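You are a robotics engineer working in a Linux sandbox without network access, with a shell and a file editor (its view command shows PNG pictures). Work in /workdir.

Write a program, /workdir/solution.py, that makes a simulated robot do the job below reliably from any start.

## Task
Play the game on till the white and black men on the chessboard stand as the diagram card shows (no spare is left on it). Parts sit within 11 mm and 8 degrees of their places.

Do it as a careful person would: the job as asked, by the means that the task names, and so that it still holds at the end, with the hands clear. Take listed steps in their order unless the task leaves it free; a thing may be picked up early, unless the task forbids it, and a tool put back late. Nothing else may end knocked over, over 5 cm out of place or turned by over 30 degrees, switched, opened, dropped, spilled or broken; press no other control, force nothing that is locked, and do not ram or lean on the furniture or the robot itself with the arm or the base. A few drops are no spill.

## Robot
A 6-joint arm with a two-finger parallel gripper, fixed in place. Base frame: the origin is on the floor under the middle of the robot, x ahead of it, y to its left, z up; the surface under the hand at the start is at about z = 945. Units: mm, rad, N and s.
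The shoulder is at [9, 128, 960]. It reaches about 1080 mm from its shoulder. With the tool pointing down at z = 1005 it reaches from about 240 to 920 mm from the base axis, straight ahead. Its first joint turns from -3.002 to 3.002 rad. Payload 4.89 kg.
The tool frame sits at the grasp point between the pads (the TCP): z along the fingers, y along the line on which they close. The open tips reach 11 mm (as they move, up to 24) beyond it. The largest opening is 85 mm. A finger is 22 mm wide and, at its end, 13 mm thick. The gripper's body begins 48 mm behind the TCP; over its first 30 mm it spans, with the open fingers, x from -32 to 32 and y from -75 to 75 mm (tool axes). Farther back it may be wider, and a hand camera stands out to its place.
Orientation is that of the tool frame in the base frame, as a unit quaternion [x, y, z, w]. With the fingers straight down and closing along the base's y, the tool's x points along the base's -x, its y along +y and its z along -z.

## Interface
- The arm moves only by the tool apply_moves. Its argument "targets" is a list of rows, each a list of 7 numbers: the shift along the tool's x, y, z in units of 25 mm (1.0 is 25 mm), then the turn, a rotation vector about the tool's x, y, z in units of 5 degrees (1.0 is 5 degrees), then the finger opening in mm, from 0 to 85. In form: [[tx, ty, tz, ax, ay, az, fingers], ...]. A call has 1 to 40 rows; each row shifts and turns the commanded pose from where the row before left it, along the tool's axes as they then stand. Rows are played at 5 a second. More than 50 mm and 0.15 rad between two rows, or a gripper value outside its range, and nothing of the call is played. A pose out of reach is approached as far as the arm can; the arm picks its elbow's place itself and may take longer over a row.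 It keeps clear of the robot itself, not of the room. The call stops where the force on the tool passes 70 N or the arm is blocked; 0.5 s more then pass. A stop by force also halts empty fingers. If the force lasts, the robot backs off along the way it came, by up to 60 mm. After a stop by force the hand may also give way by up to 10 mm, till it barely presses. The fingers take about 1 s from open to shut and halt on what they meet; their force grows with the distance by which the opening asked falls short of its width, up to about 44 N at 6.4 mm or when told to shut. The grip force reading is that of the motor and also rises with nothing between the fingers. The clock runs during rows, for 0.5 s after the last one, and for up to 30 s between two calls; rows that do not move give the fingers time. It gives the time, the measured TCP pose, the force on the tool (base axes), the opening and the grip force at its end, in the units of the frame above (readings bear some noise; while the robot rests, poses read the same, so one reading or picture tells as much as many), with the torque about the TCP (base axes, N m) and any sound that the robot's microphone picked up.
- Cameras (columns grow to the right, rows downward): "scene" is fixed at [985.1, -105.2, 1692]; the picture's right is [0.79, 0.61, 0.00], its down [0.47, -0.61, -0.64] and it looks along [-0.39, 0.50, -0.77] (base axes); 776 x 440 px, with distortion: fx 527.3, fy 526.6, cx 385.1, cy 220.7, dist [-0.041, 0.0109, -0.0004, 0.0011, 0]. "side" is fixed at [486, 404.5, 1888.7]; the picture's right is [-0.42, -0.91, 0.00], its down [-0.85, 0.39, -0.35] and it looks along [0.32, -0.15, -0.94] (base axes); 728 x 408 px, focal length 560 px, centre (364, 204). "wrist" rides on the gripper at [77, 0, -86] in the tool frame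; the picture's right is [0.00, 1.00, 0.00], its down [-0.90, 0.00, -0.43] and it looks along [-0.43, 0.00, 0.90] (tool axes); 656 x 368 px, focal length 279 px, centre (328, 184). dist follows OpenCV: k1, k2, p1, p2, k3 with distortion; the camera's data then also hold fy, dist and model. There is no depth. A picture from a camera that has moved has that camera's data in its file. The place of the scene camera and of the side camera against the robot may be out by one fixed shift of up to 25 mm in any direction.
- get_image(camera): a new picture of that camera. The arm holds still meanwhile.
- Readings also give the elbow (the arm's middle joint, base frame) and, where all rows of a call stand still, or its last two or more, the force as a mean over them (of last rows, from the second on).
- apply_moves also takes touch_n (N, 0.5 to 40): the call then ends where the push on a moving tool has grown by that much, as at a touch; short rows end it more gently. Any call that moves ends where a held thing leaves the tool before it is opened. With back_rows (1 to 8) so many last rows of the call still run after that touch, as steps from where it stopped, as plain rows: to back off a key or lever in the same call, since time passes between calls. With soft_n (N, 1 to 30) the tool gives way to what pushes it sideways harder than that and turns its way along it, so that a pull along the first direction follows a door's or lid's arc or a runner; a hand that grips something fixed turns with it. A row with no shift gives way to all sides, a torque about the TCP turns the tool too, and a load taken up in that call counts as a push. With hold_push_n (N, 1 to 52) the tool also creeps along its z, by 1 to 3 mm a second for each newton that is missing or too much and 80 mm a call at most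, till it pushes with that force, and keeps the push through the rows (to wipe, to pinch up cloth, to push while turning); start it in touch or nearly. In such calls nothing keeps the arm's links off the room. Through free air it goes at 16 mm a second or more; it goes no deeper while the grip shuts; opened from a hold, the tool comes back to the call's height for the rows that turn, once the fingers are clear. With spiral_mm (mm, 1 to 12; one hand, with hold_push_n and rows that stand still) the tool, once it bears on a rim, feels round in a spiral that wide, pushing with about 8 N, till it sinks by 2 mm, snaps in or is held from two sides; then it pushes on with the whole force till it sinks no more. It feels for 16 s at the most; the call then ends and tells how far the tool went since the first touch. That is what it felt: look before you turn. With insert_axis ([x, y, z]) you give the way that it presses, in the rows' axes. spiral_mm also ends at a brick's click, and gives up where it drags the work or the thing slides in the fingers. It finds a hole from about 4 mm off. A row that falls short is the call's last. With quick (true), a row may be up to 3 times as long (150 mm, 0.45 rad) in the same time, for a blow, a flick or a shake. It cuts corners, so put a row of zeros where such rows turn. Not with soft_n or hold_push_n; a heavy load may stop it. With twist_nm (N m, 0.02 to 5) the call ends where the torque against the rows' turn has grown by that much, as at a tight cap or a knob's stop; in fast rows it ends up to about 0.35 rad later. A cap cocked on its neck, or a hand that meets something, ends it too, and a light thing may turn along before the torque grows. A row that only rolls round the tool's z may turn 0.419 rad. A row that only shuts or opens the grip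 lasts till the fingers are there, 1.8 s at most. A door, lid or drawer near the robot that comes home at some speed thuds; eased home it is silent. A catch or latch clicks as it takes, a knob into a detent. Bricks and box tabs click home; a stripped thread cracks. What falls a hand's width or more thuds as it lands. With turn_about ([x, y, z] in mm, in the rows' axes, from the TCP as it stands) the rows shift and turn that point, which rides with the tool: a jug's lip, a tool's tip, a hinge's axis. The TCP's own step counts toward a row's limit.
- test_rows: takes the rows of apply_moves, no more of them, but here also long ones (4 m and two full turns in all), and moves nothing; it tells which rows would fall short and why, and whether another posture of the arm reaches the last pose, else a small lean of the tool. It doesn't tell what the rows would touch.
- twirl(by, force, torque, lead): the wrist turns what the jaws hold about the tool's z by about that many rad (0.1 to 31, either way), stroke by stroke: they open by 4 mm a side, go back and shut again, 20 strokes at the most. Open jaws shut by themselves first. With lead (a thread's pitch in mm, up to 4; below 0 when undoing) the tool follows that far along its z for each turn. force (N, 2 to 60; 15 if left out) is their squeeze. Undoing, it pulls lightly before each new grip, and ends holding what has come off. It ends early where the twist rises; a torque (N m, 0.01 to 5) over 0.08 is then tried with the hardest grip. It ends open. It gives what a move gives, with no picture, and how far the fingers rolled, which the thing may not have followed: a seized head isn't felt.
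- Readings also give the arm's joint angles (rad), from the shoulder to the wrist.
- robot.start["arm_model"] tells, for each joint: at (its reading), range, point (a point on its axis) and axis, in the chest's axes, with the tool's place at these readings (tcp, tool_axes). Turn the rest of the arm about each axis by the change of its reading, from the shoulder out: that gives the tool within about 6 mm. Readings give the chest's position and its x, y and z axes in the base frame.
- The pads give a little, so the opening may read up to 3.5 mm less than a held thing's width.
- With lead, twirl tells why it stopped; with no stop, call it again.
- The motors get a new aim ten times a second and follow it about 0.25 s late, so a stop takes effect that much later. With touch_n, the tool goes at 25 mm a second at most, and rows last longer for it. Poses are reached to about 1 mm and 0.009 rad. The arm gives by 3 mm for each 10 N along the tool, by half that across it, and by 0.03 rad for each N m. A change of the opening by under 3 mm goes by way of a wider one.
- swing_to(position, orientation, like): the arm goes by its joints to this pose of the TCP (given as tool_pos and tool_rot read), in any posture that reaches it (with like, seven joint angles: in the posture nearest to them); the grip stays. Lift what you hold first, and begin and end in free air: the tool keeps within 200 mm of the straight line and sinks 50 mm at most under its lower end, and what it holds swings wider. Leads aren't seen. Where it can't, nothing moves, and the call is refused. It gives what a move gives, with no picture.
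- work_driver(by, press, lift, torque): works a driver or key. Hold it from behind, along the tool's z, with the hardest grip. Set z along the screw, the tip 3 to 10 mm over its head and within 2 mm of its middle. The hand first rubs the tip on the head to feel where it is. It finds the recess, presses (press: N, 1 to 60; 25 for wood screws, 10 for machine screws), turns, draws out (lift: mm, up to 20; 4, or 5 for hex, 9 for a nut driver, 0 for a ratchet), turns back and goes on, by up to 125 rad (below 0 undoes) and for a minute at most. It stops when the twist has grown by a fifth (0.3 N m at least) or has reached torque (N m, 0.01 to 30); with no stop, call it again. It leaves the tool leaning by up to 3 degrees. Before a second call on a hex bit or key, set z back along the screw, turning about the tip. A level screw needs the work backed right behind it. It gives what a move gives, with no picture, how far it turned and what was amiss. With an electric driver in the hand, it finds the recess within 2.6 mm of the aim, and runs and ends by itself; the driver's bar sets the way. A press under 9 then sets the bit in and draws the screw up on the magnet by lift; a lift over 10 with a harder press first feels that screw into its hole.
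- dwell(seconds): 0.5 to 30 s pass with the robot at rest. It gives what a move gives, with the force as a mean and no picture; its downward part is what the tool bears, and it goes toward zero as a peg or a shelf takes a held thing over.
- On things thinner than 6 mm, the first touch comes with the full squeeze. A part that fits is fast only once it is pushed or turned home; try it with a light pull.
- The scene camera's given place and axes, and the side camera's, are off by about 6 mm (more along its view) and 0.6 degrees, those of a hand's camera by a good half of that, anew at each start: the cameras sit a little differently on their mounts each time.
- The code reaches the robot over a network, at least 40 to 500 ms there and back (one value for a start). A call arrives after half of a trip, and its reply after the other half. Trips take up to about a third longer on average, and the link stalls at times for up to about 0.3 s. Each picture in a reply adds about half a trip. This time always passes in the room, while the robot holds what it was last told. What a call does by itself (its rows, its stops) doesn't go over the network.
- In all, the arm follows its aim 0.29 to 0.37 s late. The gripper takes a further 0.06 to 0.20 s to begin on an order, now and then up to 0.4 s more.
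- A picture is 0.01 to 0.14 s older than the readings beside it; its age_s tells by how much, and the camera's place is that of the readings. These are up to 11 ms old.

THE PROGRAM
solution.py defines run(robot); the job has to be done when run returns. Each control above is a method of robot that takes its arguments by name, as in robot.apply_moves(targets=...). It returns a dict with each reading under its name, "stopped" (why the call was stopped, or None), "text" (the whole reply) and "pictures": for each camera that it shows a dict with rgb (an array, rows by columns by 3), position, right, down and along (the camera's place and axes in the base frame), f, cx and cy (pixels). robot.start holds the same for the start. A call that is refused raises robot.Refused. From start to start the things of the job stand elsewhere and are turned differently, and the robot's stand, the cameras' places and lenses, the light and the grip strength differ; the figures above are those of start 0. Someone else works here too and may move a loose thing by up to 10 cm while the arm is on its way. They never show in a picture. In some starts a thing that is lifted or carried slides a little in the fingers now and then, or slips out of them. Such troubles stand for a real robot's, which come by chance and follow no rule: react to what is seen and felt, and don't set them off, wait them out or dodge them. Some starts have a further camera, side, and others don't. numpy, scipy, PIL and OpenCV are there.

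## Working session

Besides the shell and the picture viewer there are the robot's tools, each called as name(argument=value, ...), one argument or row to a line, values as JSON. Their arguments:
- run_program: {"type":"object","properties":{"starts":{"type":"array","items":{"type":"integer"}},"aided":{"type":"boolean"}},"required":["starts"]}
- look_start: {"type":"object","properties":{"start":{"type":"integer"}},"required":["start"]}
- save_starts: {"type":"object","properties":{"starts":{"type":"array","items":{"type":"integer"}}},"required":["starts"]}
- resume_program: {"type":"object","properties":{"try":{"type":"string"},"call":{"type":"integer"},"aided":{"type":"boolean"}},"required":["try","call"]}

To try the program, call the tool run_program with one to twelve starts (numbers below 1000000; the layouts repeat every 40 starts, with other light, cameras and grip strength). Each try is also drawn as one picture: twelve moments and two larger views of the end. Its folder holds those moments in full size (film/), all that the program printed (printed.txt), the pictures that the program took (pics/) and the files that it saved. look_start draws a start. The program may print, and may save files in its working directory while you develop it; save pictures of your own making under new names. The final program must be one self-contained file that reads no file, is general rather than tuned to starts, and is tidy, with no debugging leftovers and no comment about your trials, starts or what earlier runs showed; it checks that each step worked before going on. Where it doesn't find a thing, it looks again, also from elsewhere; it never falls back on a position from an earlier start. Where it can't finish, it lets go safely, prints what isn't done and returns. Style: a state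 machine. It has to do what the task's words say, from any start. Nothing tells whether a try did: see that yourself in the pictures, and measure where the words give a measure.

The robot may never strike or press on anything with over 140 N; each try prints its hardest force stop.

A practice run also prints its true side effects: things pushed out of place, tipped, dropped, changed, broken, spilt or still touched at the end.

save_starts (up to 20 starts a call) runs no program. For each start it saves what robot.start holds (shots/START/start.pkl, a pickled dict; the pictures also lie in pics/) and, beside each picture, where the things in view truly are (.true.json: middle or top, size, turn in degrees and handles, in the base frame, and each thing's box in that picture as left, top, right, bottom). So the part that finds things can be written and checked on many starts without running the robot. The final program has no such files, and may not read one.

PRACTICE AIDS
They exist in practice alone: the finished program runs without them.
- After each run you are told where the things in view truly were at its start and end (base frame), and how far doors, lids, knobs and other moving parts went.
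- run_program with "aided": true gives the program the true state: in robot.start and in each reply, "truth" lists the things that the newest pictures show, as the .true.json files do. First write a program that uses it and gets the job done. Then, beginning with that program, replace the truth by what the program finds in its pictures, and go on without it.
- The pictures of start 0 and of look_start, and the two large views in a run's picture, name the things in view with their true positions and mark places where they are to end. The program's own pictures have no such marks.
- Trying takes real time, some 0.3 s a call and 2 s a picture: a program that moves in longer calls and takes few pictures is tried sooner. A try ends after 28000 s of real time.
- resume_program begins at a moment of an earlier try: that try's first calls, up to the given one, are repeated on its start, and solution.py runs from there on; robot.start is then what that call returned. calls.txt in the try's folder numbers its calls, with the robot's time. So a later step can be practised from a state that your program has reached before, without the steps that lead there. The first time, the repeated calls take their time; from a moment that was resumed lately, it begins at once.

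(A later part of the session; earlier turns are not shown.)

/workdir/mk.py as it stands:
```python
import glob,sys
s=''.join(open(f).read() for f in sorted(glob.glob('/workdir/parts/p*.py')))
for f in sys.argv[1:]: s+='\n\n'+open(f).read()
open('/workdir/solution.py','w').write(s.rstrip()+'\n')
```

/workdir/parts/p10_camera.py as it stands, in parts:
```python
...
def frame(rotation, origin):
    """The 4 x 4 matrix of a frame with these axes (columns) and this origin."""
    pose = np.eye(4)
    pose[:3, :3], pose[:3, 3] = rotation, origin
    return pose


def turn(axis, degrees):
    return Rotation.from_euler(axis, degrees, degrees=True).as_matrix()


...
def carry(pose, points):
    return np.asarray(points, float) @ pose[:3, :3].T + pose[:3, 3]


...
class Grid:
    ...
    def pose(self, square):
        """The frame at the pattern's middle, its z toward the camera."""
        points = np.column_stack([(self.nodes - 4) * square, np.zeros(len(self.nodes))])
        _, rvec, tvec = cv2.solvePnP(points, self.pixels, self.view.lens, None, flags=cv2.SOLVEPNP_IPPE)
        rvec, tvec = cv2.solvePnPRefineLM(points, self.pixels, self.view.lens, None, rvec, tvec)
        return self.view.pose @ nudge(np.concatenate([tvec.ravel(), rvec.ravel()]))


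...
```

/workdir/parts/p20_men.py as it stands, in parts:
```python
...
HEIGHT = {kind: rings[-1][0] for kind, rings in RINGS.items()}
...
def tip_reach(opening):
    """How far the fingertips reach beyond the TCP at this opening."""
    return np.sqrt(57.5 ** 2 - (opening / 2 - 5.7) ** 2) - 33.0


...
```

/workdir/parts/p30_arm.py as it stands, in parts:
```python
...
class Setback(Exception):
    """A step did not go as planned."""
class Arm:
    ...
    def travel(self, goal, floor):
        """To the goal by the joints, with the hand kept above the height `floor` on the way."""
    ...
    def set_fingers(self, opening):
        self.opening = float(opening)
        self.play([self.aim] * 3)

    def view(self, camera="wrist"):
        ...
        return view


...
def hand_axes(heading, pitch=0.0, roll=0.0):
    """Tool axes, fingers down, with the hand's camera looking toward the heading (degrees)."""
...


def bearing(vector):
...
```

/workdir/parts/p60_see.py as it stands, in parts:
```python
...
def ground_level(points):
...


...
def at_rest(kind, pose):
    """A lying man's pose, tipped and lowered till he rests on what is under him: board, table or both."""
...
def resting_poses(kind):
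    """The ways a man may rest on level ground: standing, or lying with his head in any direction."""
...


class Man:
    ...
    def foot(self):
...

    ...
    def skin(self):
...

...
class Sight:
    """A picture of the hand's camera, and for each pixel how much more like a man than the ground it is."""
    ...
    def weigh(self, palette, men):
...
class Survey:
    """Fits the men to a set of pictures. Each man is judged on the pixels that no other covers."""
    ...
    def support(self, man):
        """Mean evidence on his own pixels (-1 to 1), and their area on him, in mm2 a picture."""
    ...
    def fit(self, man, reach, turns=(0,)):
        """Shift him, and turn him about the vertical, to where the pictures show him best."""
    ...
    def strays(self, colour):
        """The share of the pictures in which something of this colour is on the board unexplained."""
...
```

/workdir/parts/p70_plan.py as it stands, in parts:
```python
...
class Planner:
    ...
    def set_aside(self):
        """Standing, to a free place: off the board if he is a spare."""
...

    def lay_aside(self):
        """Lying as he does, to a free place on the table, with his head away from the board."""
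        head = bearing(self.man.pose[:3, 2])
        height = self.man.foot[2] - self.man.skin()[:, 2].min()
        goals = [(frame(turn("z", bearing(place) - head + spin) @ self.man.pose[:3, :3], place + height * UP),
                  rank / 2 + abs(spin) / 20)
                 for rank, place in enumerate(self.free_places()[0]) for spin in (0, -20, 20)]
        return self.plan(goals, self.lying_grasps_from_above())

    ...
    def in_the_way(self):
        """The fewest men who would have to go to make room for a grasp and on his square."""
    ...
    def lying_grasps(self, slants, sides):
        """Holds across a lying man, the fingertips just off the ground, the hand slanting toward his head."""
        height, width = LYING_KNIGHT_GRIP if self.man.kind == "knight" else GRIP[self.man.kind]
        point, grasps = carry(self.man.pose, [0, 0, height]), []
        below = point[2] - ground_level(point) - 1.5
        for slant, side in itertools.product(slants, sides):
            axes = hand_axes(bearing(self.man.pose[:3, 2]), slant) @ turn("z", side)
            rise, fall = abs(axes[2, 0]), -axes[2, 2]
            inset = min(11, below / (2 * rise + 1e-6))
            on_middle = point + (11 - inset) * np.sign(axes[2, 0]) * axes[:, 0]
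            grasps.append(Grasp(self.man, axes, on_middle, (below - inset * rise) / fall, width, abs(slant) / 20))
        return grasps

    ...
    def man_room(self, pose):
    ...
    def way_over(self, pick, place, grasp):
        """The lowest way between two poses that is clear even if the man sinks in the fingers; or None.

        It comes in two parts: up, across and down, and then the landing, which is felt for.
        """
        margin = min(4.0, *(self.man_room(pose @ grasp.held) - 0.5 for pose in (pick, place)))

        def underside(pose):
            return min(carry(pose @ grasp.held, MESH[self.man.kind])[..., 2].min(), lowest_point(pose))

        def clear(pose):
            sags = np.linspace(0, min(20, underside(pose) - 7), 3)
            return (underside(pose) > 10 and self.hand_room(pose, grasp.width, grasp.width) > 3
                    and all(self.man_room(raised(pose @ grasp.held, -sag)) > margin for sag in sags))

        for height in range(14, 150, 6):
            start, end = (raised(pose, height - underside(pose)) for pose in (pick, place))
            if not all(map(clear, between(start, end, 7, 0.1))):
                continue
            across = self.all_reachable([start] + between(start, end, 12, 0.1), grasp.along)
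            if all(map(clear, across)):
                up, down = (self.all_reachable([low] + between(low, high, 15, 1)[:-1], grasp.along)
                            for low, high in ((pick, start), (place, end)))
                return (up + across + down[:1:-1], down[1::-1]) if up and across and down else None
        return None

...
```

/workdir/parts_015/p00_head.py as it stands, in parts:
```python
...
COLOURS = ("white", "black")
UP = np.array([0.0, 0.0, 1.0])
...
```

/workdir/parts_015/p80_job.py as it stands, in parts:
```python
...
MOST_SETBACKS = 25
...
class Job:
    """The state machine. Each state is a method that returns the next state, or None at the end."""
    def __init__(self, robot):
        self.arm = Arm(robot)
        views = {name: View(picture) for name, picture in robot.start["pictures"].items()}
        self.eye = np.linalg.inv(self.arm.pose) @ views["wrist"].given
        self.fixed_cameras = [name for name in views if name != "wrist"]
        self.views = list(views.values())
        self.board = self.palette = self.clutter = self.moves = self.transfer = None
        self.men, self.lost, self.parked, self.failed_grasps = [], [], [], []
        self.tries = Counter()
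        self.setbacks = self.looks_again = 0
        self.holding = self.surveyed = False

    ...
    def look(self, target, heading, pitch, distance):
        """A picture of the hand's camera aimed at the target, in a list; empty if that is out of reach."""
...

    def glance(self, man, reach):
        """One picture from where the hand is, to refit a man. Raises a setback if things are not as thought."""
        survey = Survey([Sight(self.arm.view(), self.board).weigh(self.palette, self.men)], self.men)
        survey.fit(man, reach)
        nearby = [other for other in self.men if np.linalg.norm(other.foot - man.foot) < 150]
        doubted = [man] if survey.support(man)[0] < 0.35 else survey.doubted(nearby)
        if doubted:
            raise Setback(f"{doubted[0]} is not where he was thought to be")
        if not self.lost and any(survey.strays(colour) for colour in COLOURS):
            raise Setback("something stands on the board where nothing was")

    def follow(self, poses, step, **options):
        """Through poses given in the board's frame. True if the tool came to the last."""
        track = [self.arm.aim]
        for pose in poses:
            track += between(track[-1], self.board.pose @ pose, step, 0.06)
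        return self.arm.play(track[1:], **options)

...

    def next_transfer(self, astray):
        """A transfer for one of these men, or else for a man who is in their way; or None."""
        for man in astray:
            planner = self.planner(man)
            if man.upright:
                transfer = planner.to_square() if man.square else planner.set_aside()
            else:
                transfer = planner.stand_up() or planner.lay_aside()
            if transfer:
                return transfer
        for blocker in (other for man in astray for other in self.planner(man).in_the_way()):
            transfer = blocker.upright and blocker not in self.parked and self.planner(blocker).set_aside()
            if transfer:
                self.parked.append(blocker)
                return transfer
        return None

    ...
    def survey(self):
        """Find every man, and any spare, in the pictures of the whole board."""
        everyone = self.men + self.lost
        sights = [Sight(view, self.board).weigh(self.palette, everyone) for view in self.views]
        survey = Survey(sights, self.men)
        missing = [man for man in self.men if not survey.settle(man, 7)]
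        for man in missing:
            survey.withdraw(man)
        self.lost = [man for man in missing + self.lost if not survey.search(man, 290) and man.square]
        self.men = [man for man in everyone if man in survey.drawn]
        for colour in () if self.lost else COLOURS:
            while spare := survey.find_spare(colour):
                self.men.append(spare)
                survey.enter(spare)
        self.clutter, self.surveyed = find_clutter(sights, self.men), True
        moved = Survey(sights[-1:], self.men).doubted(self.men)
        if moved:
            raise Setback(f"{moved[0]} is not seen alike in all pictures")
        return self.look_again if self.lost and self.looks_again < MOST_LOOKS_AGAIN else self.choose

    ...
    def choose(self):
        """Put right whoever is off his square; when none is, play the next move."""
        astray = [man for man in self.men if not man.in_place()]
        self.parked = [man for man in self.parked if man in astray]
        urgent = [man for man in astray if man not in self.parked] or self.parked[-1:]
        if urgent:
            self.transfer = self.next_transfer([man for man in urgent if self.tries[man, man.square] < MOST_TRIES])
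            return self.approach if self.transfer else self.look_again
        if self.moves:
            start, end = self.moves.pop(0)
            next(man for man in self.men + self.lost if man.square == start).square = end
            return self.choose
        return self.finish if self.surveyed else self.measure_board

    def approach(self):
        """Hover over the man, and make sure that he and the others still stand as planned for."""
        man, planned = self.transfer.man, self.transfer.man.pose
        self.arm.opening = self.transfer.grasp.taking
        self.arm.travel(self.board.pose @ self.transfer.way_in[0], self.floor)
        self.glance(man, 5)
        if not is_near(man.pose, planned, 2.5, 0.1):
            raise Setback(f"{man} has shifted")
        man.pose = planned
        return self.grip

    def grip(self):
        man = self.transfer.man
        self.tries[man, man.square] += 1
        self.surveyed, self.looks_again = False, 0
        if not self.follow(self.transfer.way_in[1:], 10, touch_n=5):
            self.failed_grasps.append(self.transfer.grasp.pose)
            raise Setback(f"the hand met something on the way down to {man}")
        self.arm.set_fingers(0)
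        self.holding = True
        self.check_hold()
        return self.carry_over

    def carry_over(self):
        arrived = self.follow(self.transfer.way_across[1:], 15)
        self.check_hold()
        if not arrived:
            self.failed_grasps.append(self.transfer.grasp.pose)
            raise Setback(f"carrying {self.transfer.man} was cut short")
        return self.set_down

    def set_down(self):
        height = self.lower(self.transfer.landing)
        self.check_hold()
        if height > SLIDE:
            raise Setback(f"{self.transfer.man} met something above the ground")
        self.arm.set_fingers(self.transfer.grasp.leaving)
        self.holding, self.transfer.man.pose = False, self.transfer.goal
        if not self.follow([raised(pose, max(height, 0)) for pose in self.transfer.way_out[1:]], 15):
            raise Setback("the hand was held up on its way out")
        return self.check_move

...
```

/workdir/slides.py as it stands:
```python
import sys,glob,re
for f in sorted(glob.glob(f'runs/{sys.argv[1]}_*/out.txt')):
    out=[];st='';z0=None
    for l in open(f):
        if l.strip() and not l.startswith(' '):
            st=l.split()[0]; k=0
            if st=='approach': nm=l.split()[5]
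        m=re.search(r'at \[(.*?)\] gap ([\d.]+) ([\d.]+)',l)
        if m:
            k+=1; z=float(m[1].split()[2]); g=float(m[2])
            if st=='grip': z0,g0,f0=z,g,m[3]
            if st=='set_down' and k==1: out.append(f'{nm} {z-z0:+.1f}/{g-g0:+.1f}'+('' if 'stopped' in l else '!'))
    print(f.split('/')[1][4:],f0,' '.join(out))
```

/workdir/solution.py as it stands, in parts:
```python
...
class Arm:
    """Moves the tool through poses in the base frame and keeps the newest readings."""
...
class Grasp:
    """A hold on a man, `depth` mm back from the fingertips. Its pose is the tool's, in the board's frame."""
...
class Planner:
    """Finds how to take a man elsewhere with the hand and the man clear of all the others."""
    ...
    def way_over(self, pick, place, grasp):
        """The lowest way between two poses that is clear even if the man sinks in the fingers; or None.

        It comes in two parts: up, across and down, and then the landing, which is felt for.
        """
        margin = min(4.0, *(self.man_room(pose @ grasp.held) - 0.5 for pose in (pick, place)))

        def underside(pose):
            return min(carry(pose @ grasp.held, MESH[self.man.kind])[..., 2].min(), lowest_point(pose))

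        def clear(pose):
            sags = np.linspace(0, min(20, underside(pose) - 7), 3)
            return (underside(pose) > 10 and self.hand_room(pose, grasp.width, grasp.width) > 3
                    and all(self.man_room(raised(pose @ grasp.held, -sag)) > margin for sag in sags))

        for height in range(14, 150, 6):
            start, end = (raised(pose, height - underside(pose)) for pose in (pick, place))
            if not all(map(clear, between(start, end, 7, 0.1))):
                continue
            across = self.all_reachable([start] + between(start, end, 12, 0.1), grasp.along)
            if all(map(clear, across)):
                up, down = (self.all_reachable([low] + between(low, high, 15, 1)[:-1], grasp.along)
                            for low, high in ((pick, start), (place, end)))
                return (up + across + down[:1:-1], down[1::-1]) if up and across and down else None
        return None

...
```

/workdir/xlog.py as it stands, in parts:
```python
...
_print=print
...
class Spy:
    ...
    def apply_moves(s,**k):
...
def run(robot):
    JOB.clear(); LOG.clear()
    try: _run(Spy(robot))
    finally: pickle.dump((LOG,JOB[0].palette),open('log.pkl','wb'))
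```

```bash
cd /workdir && cat > ed.py <<'EOF'
def sub(f,a,b,n=1):
    f='/workdir/parts/'+f if '/' not in f else f
    s=open(f).read(); assert s.count(a)==n,(f,a,s.count(a)); open(f,'w').write(s.replace(a,b))
EOF
python - <<'EOF'
from ed import sub
P='p70_plan.py'; J='p80_job.py'
sub(P,'''        head = bearing(self.man.pose[:3, 2])
        height = self.man.foot[2] - self.man.skin()[:, 2].min()
        goals = [(frame(turn("z", bearing(place) - head + spin) @ self.man.pose[:3, :3], place + height * UP),
                  rank / 2 + abs(spin) / 20)
''','''        axes = turn("z", -bearing(self.man.pose[:3, 2])) @ self.man.pose[:3, :3]
        goals = [(at_rest(self.man.kind, frame(turn("z", bearing(place) + spin) @ axes, place)),
                  rank / 2 + abs(spin) / 20)
''')
sub(P,'''        below = point[2] - ground_level(point) - 1.5
''','''        on_level_ground = carry(resting_poses(self.man.kind)[1], [0, 0, height])[2]
        below = min(point[2] - ground_level(point), on_level_ground) - 1.5
''')
sub(P,'''        margin = min(4.0, *(self.man_room(pose @ grasp.held) - 0.5 for pose in (pick, place)))
''','''        margin = np.clip(min(self.man_room(pose @ grasp.held) for pose in (pick, place)) - 0.5, 2, 4)
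''')
sub(J,'''    def glance(self, man, reach):
        """One picture from where the hand is, to refit a man. Raises a setback if things are not as thought."""
        survey = Survey([Sight(self.arm.view(), self.board).weigh(self.palette, self.men)], self.men)
        survey.fit(man, reach)
        nearby = [other for other in self.men if np.linalg.norm(other.foot - man.foot) < 150]
        doubted = [man] if survey.support(man)[0] < 0.35 else survey.doubted(nearby)
        if doubted:
            raise Setback(f"{doubted[0]} is not where he was thought to be")
        if not self.lost and any(survey.strays(colour) for colour in COLOURS):
            raise Setback("something stands on the board where nothing was")
''','''    def glance(self, man, reach):
        """One picture from where the hand is, to refit a man. Raises a setback if things are not as thought.

        Right after a survey that followed repeated doubts, that survey counts for more than one picture.
        """
        survey = Survey([Sight(self.arm.view(), self.board).weigh(self.palette, self.men)], self.men)
        survey.fit(man, reach)
        if survey.support(man)[0] < 0.35:
            raise Setback(f"{man} is not where he was thought to be")
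        if self.surveyed and self.tries[man, man.square] > 2:
            return
        for other in survey.doubted(self.men):
            if np.linalg.norm(other.foot - man.foot) < 150:
                raise Setback(f"{other} is not where he was thought to be")
        if not self.lost and any(survey.strays(colour) for colour in COLOURS):
            raise Setback("something stands on the board where nothing was")
''')
sub(J,'''        for man in astray:
            planner = self.planner(man)
''','''        for man in self.least_tried(astray):
            planner = self.planner(man)
''')
sub(J,'''        for blocker in (other for man in astray for other in self.planner(man).in_the_way()):
            transfer = blocker.upright and blocker not in self.parked and self.planner(blocker).set_aside()
            if transfer:
''','''        for blocker in self.least_tried(other for man in astray for other in self.planner(man).in_the_way()):
            transfer = blocker.upright and self.planner(blocker).set_aside()
            if transfer:
''')
sub(J,'''    def next_transfer(self, astray):
''','''    def least_tried(self, men):
        tries = {man: self.tries[man, man.square] for man in men}
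        return [man for man in sorted(tries, key=tries.get) if tries[man] < MOST_TRIES]

    def next_transfer(self, astray):
''')
sub(J,'''self.next_transfer([man for man in urgent if self.tries[man, man.square] < MOST_TRIES])''','''self.next_transfer(urgent)''')
sub(J,'''        man, planned = self.transfer.man, self.transfer.man.pose
''','''        man, planned = self.transfer.man, self.transfer.man.pose
        self.tries[man, man.square] += 1
        self.tried_grasps.append(self.transfer.grasp.pose)
''')
sub(J,'''        man = self.transfer.man
        self.tries[man, man.square] += 1
        self.surveyed, self.looks_again = False, 0
        if not self.follow(self.transfer.way_in[1:], 10, touch_n=5):
            self.failed_grasps.append(self.transfer.grasp.pose)
            raise Setback(f"the hand met something on the way down to {man}")
''','''        self.surveyed, self.looks_again = False, 0
        if not self.follow(self.transfer.way_in[1:], 10, touch_n=5):
            raise Setback(f"the hand met something on the way down to {self.transfer.man}")
''')
sub(J,'''            self.failed_grasps.append(self.transfer.grasp.pose)
            raise Setback(f"carrying''','''            raise Setback(f"carrying''')
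sub(J,'''        self.holding, self.transfer.man.pose = False, self.transfer.goal
''','''        self.holding, self.transfer.man.pose = False, self.transfer.goal
        self.tried_grasps.pop()
''')
s=open('parts/p80_job.py').read().replace('tried_grasps','failed_grasps'); open('parts/p80_job.py','w').write(s)
sub(J,'''for man in missing + self.lost if not''','''for man in sorted(missing + self.lost, key=lambda man: -HEIGHT[man.kind])
                     if not''')
EOF
cat > xrep.py <<'EOF'
def _sq(n): return ('abcdefgh'.index(n[0]),int(n[1])-1)
_ts=Job.tell_sides
def _t(self):
    r=_ts(self); self.moves=[tuple(map(_sq,m.split('-'))) for m in SEQ.split()]; return r
Job.tell_sides=_t
MOST_TRIES=100; MOST_SETBACKS=3
SEQ='f1-e2 e2-f1 '*3+'b1-c3 c3-b1 g8-f6 f6-g8 '*5
EOF
python mk.py xlog.py xrep.py
```

```text
(no output)
```

run_program(
  starts=[2,10,0,19],
)

```text
start 2: the program ran to its end; ended at 753 s after 266 calls; force stops 0; side effects: none; picture: runs/016_start2/film.png
truly, at the start (base frame, mm): chess rook middle [446.0, 219.0, 999.0], turned -163.0 degrees; chess knight middle [473.0, 194.0, 1001.0], turned 105.0 degrees; chess bishop middle [503.0, 164.0, 1002.0], turned 136.0 degrees; chess queen middle [530.0, 139.0, 1006.0], turned -141.0 degrees; chess king middle [558.0, 112.0, 1011.0], turned -92.0 degrees; chess bishop middle [587.0, 84.0, 1002.0], turned 36.0 degrees; chess rook middle [643.0, 30.0, 999.0], turned -115.0 degrees; chess pawn middle [474.0, 249.0, 993.0], turned -119.0 degrees; chess pawn middle [502.0, 219.0, 993.0], turned 139.0 degrees; chess pawn middle [530.0, 193.0, 993.0], turned -47.0 degrees; chess pawn middle [616.0, 110.0, 993.0], turned 146.0 degrees; chess pawn middle [641.0, 84.0, 993.0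], turned 45.0 degrees; chess pawn middle [670.0, 57.0, 993.0], turned -180.0 degrees; chess knight middle [643.0, 139.0, 1001.0], turned 15.0 degrees; chess pawn middle [613.0, 222.0, 993.0], turned -71.0 degrees; chess pawn middle [641.0, 194.0, 993.0], turned 13.0 degrees
truly, at the end (base frame, mm): chess rook middle [446.0, 219.0, 999.0], turned -163.0 degrees; chess knight middle [474.0, 191.0, 1001.0], turned 107.0 degrees; chess bishop middle [503.0, 164.0, 1002.0], turned 136.0 degrees; chess queen middle [530.0, 139.0, 1006.0], turned -141.0 degrees; chess king middle [558.0, 112.0, 1011.0], turned -92.0 degrees; chess bishop middle [586.0, 82.0, 1002.0], turned 35.0 degrees; chess rook middle [643.0, 30.0, 999.0], turned -115.0 degrees; chess pawn middle [474.0, 249.0, 993.0], turned -119.0 degrees; chess pawn middle [502.0, 219.0, 993.0], turned 139.0 degrees; chess pawn middle [530.0, 193.0, 993.0], turned -47.0 degrees; chess pawn middle [616.0, 110.0, 993.0], turned 146.0 degrees; chess pawn middle [641.0, 84.0, 993.0], turned 45.0 degrees; chess pawn middle [670.0, 57.0, 993.0], turned -180.0 degrees; chess knight middle [643.0, 139.0, 1001.0], turned 15.0 degrees; chess pawn middle [613.0, 222.0, 993.0], turned -71.0 degrees; chess pawn middle [641.0, 194.0, 993.0], turned 13.0 degrees

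start 10: the program ran to its end; ended at 684 s after 266 calls; force stops 0; side effects: none; picture: runs/016_start10/film.png
truly, at the start (base frame, mm): chess rook middle [517.0, 78.0, 999.0], turned -163.0 degrees; chess knight middle [543.0, 53.0, 1001.0], turned 105.0 degrees; chess bishop middle [574.0, 23.0, 1002.0], turned 136.0 degrees; chess queen middle [601.0, -3.0, 1006.0], turned -141.0 degrees; chess king middle [629.0, -29.0, 1011.0], turned -92.0 degrees; chess bishop middle [658.0, -58.0, 1002.0], turned 36.0 degrees; chess rook middle [713.0, -111.0, 999.0], turned -115.0 degrees; chess pawn middle [544.0, 107.0, 993.0], turned -119.0 degrees; chess pawn middle [573.0, 78.0, 993.0], turned 139.0 degrees; chess pawn middle [601.0, 52.0, 993.0], turned -47.0 degrees; chess pawn middle [686.0, -31.0, 993.0], turned 146.0 degrees; chess pawn middle [712.0, -57.0, 993.0], turned 45.0 degrees; chess pawn middle [741.0, -84.0, 993.0], turned -180.0 degrees; chess knight middle [714.0, -2.0, 1001.0], turned 15.0 degrees; chess pawn middle [684.0, 81.0, 993.0], turned -71.0 degrees; chess pawn middle [711.0, 53.0, 993.0], turned 13.0 degrees
truly, at the end (base frame, mm): chess rook middle [517.0, 78.0, 999.0], turned -163.0 degrees; chess knight middle [545.0, 51.0, 1001.0], turned 103.0 degrees; chess bishop middle [574.0, 23.0, 1002.0], turned 136.0 degrees; chess queen middle [601.0, -3.0, 1006.0], turned -141.0 degrees; chess king middle [629.0, -29.0, 1011.0], turned -92.0 degrees; chess bishop middle [658.0, -57.0, 1002.0], turned 33.0 degrees; chess rook middle [713.0, -111.0, 999.0], turned -115.0 degrees; chess pawn middle [544.0, 107.0, 993.0], turned -119.0 degrees; chess pawn middle [573.0, 78.0, 993.0], turned 139.0 degrees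; chess pawn middle [601.0, 52.0, 993.0], turned -47.0 degrees; chess pawn middle [686.0, -31.0, 993.0], turned 146.0 degrees; chess pawn middle [712.0, -57.0, 993.0], turned 45.0 degrees; chess pawn middle [741.0, -84.0, 993.0], turned -180.0 degrees; chess knight middle [714.0, -2.0, 1001.0], turned 15.0 degrees; chess pawn middle [684.0, 81.0, 993.0], turned -71.0 degrees; chess pawn middle [711.0, 53.0, 993.0], turned 13.0 degrees

start 0: the program ran to its end; ended at 832 s after 266 calls; force stops 0; side effects: none; picture: runs/016_start0/film.png
truly, at the start (base frame, mm): chess rook middle [552.0, 254.0, 999.0], turned -163.0 degrees; chess knight middle [579.0, 230.0, 1001.0], turned 105.0 degrees; chess bishop middle [609.0, 200.0, 1002.0], turned 136.0 degrees; chess queen middle [637.0, 174.0, 1006.0], turned -141.0 degrees; chess king middle [665.0, 147.0, 1011.0], turned -92.0 degrees; chess bishop middle [693.0, 119.0, 1002.0], turned 36.0 degrees; chess rook middle [749.0, 65.0, 999.0], turned -115.0 degrees; chess pawn middle [580.0, 284.0, 993.0], turned -119.0 degrees; chess pawn middle [608.0, 255.0, 993.0], turned 139.0 degrees; chess pawn middle [636.0, 228.0, 993.0], turned -47.0 degrees; chess pawn middle [722.0, 146.0, 993.0], turned 146.0 degrees; chess pawn middle [747.0, 120.0, 993.0], turned 45.0 degrees; chess pawn middle [777.0, 92.0, 993.0], turned -180.0 degrees; chess knight middle [749.0, 174.0, 1001.0], turned 15.0 degrees; chess pawn middle [719.0, 257.0, 993.0], turned -71.0 degrees; chess pawn middle [747.0, 229.0, 993.0], turned 13.0 degrees
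truly, at the end (base frame, mm): chess rook middle [552.0, 254.0, 999.0], turned -163.0 degrees; chess knight middle [581.0, 229.0, 1001.0], turned 104.0 degrees; chess bishop middle [609.0, 200.0, 1002.0], turned 136.0 degrees; chess queen middle [636.0, 174.0, 1006.0], turned -141.0 degrees; chess king middle [665.0, 147.0, 1011.0], turned -92.0 degrees; chess bishop middle [694.0, 118.0, 1002.0], turned 35.0 degrees; chess rook middle [749.0, 65.0, 999.0], turned -115.0 degrees; chess pawn middle [580.0, 284.0, 993.0], turned -119.0 degrees; chess pawn middle [608.0, 255.0, 993.0], turned 139.0 degrees; chess pawn middle [636.0, 228.0, 993.0], turned -47.0 degrees; chess pawn middle [722.0, 146.0, 993.0], turned 146.0 degrees; chess pawn middle [747.0, 120.0, 993.0], turned 45.0 degrees; chess pawn middle [777.0, 92.0, 993.0], turned -180.0 degrees; chess knight middle [749.0, 174.0, 1001.0], turned 15.0 degrees; chess pawn middle [719.0, 257.0, 993.0], turned -71.0 degrees; chess pawn middle [747.0, 229.0, 993.0], turned 13.0 degrees

start 19: the program ran to its end; ended at 733 s after 280 calls; force stops 0; side effects: none; picture: runs/016_start19/film.png
truly, at the start (base frame, mm): chess rook middle [446.0, 148.0, 999.0], turned -163.0 degrees; chess knight middle [473.0, 124.0, 1001.0], turned 105.0 degrees; chess bishop middle [503.0, 94.0, 1002.0], turned 136.0 degrees; chess queen middle [530.0, 68.0, 1006.0], turned -141.0 degrees; chess king middle [558.0, 41.0, 1011.0], turned -92.0 degrees; chess bishop middle [587.0, 13.0, 1002.0], turned 36.0 degrees; chess rook middle [643.0, -41.0, 999.0], turned -115.0 degrees; chess pawn middle [474.0, 178.0, 993.0], turned -119.0 degrees; chess pawn middle [502.0, 149.0, 993.0], turned 139.0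 degrees; chess pawn middle [530.0, 122.0, 993.0], turned -47.0 degrees; chess pawn middle [616.0, 40.0, 993.0], turned 146.0 degrees; chess pawn middle [641.0, 14.0, 993.0], turned 45.0 degrees; chess pawn middle [670.0, -14.0, 993.0], turned -180.0 degrees; chess knight middle [643.0, 68.0, 1001.0], turned 15.0 degrees; chess pawn middle [613.0, 151.0, 993.0], turned -71.0 degrees; chess pawn middle [641.0, 123.0, 993.0], turned 13.0 degrees
truly, at the end (base frame, mm): chess rook middle [446.0, 148.0, 999.0], turned -163.0 degrees; chess knight middle [476.0, 123.0, 1001.0], turned 105.0 degrees; chess bishop middle [503.0, 94.0, 1002.0], turned 136.0 degrees; chess queen middle [530.0, 68.0, 1006.0], turned -141.0 degrees; chess king middle [558.0, 41.0, 1011.0], turned -92.0 degrees; chess bishop middle [586.0, 14.0, 1002.0], turned 35.0 degrees; chess rook middle [643.0, -41.0, 999.0], turned -115.0 degrees; chess pawn middle [474.0, 178.0, 993.0], turned -119.0 degrees; chess pawn middle [502.0, 149.0, 993.0], turned 139.0 degrees; chess pawn middle [530.0, 122.0, 993.0], turned -47.0 degrees; chess pawn middle [616.0, 40.0, 993.0], turned 146.0 degrees; chess pawn middle [641.0, 14.0, 993.0], turned 45.0 degrees; chess pawn middle [670.0, -14.0, 993.0], turned -180.0 degrees; chess knight middle [643.0, 68.0, 1001.0], turned 15.0 degrees; chess pawn middle [613.0, 151.0, 993.0], turned -71.0 degrees; chess pawn middle [641.0, 123.0, 993.0], turned 13.0 degrees
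Setback: something stands on the board where nothing was.
```

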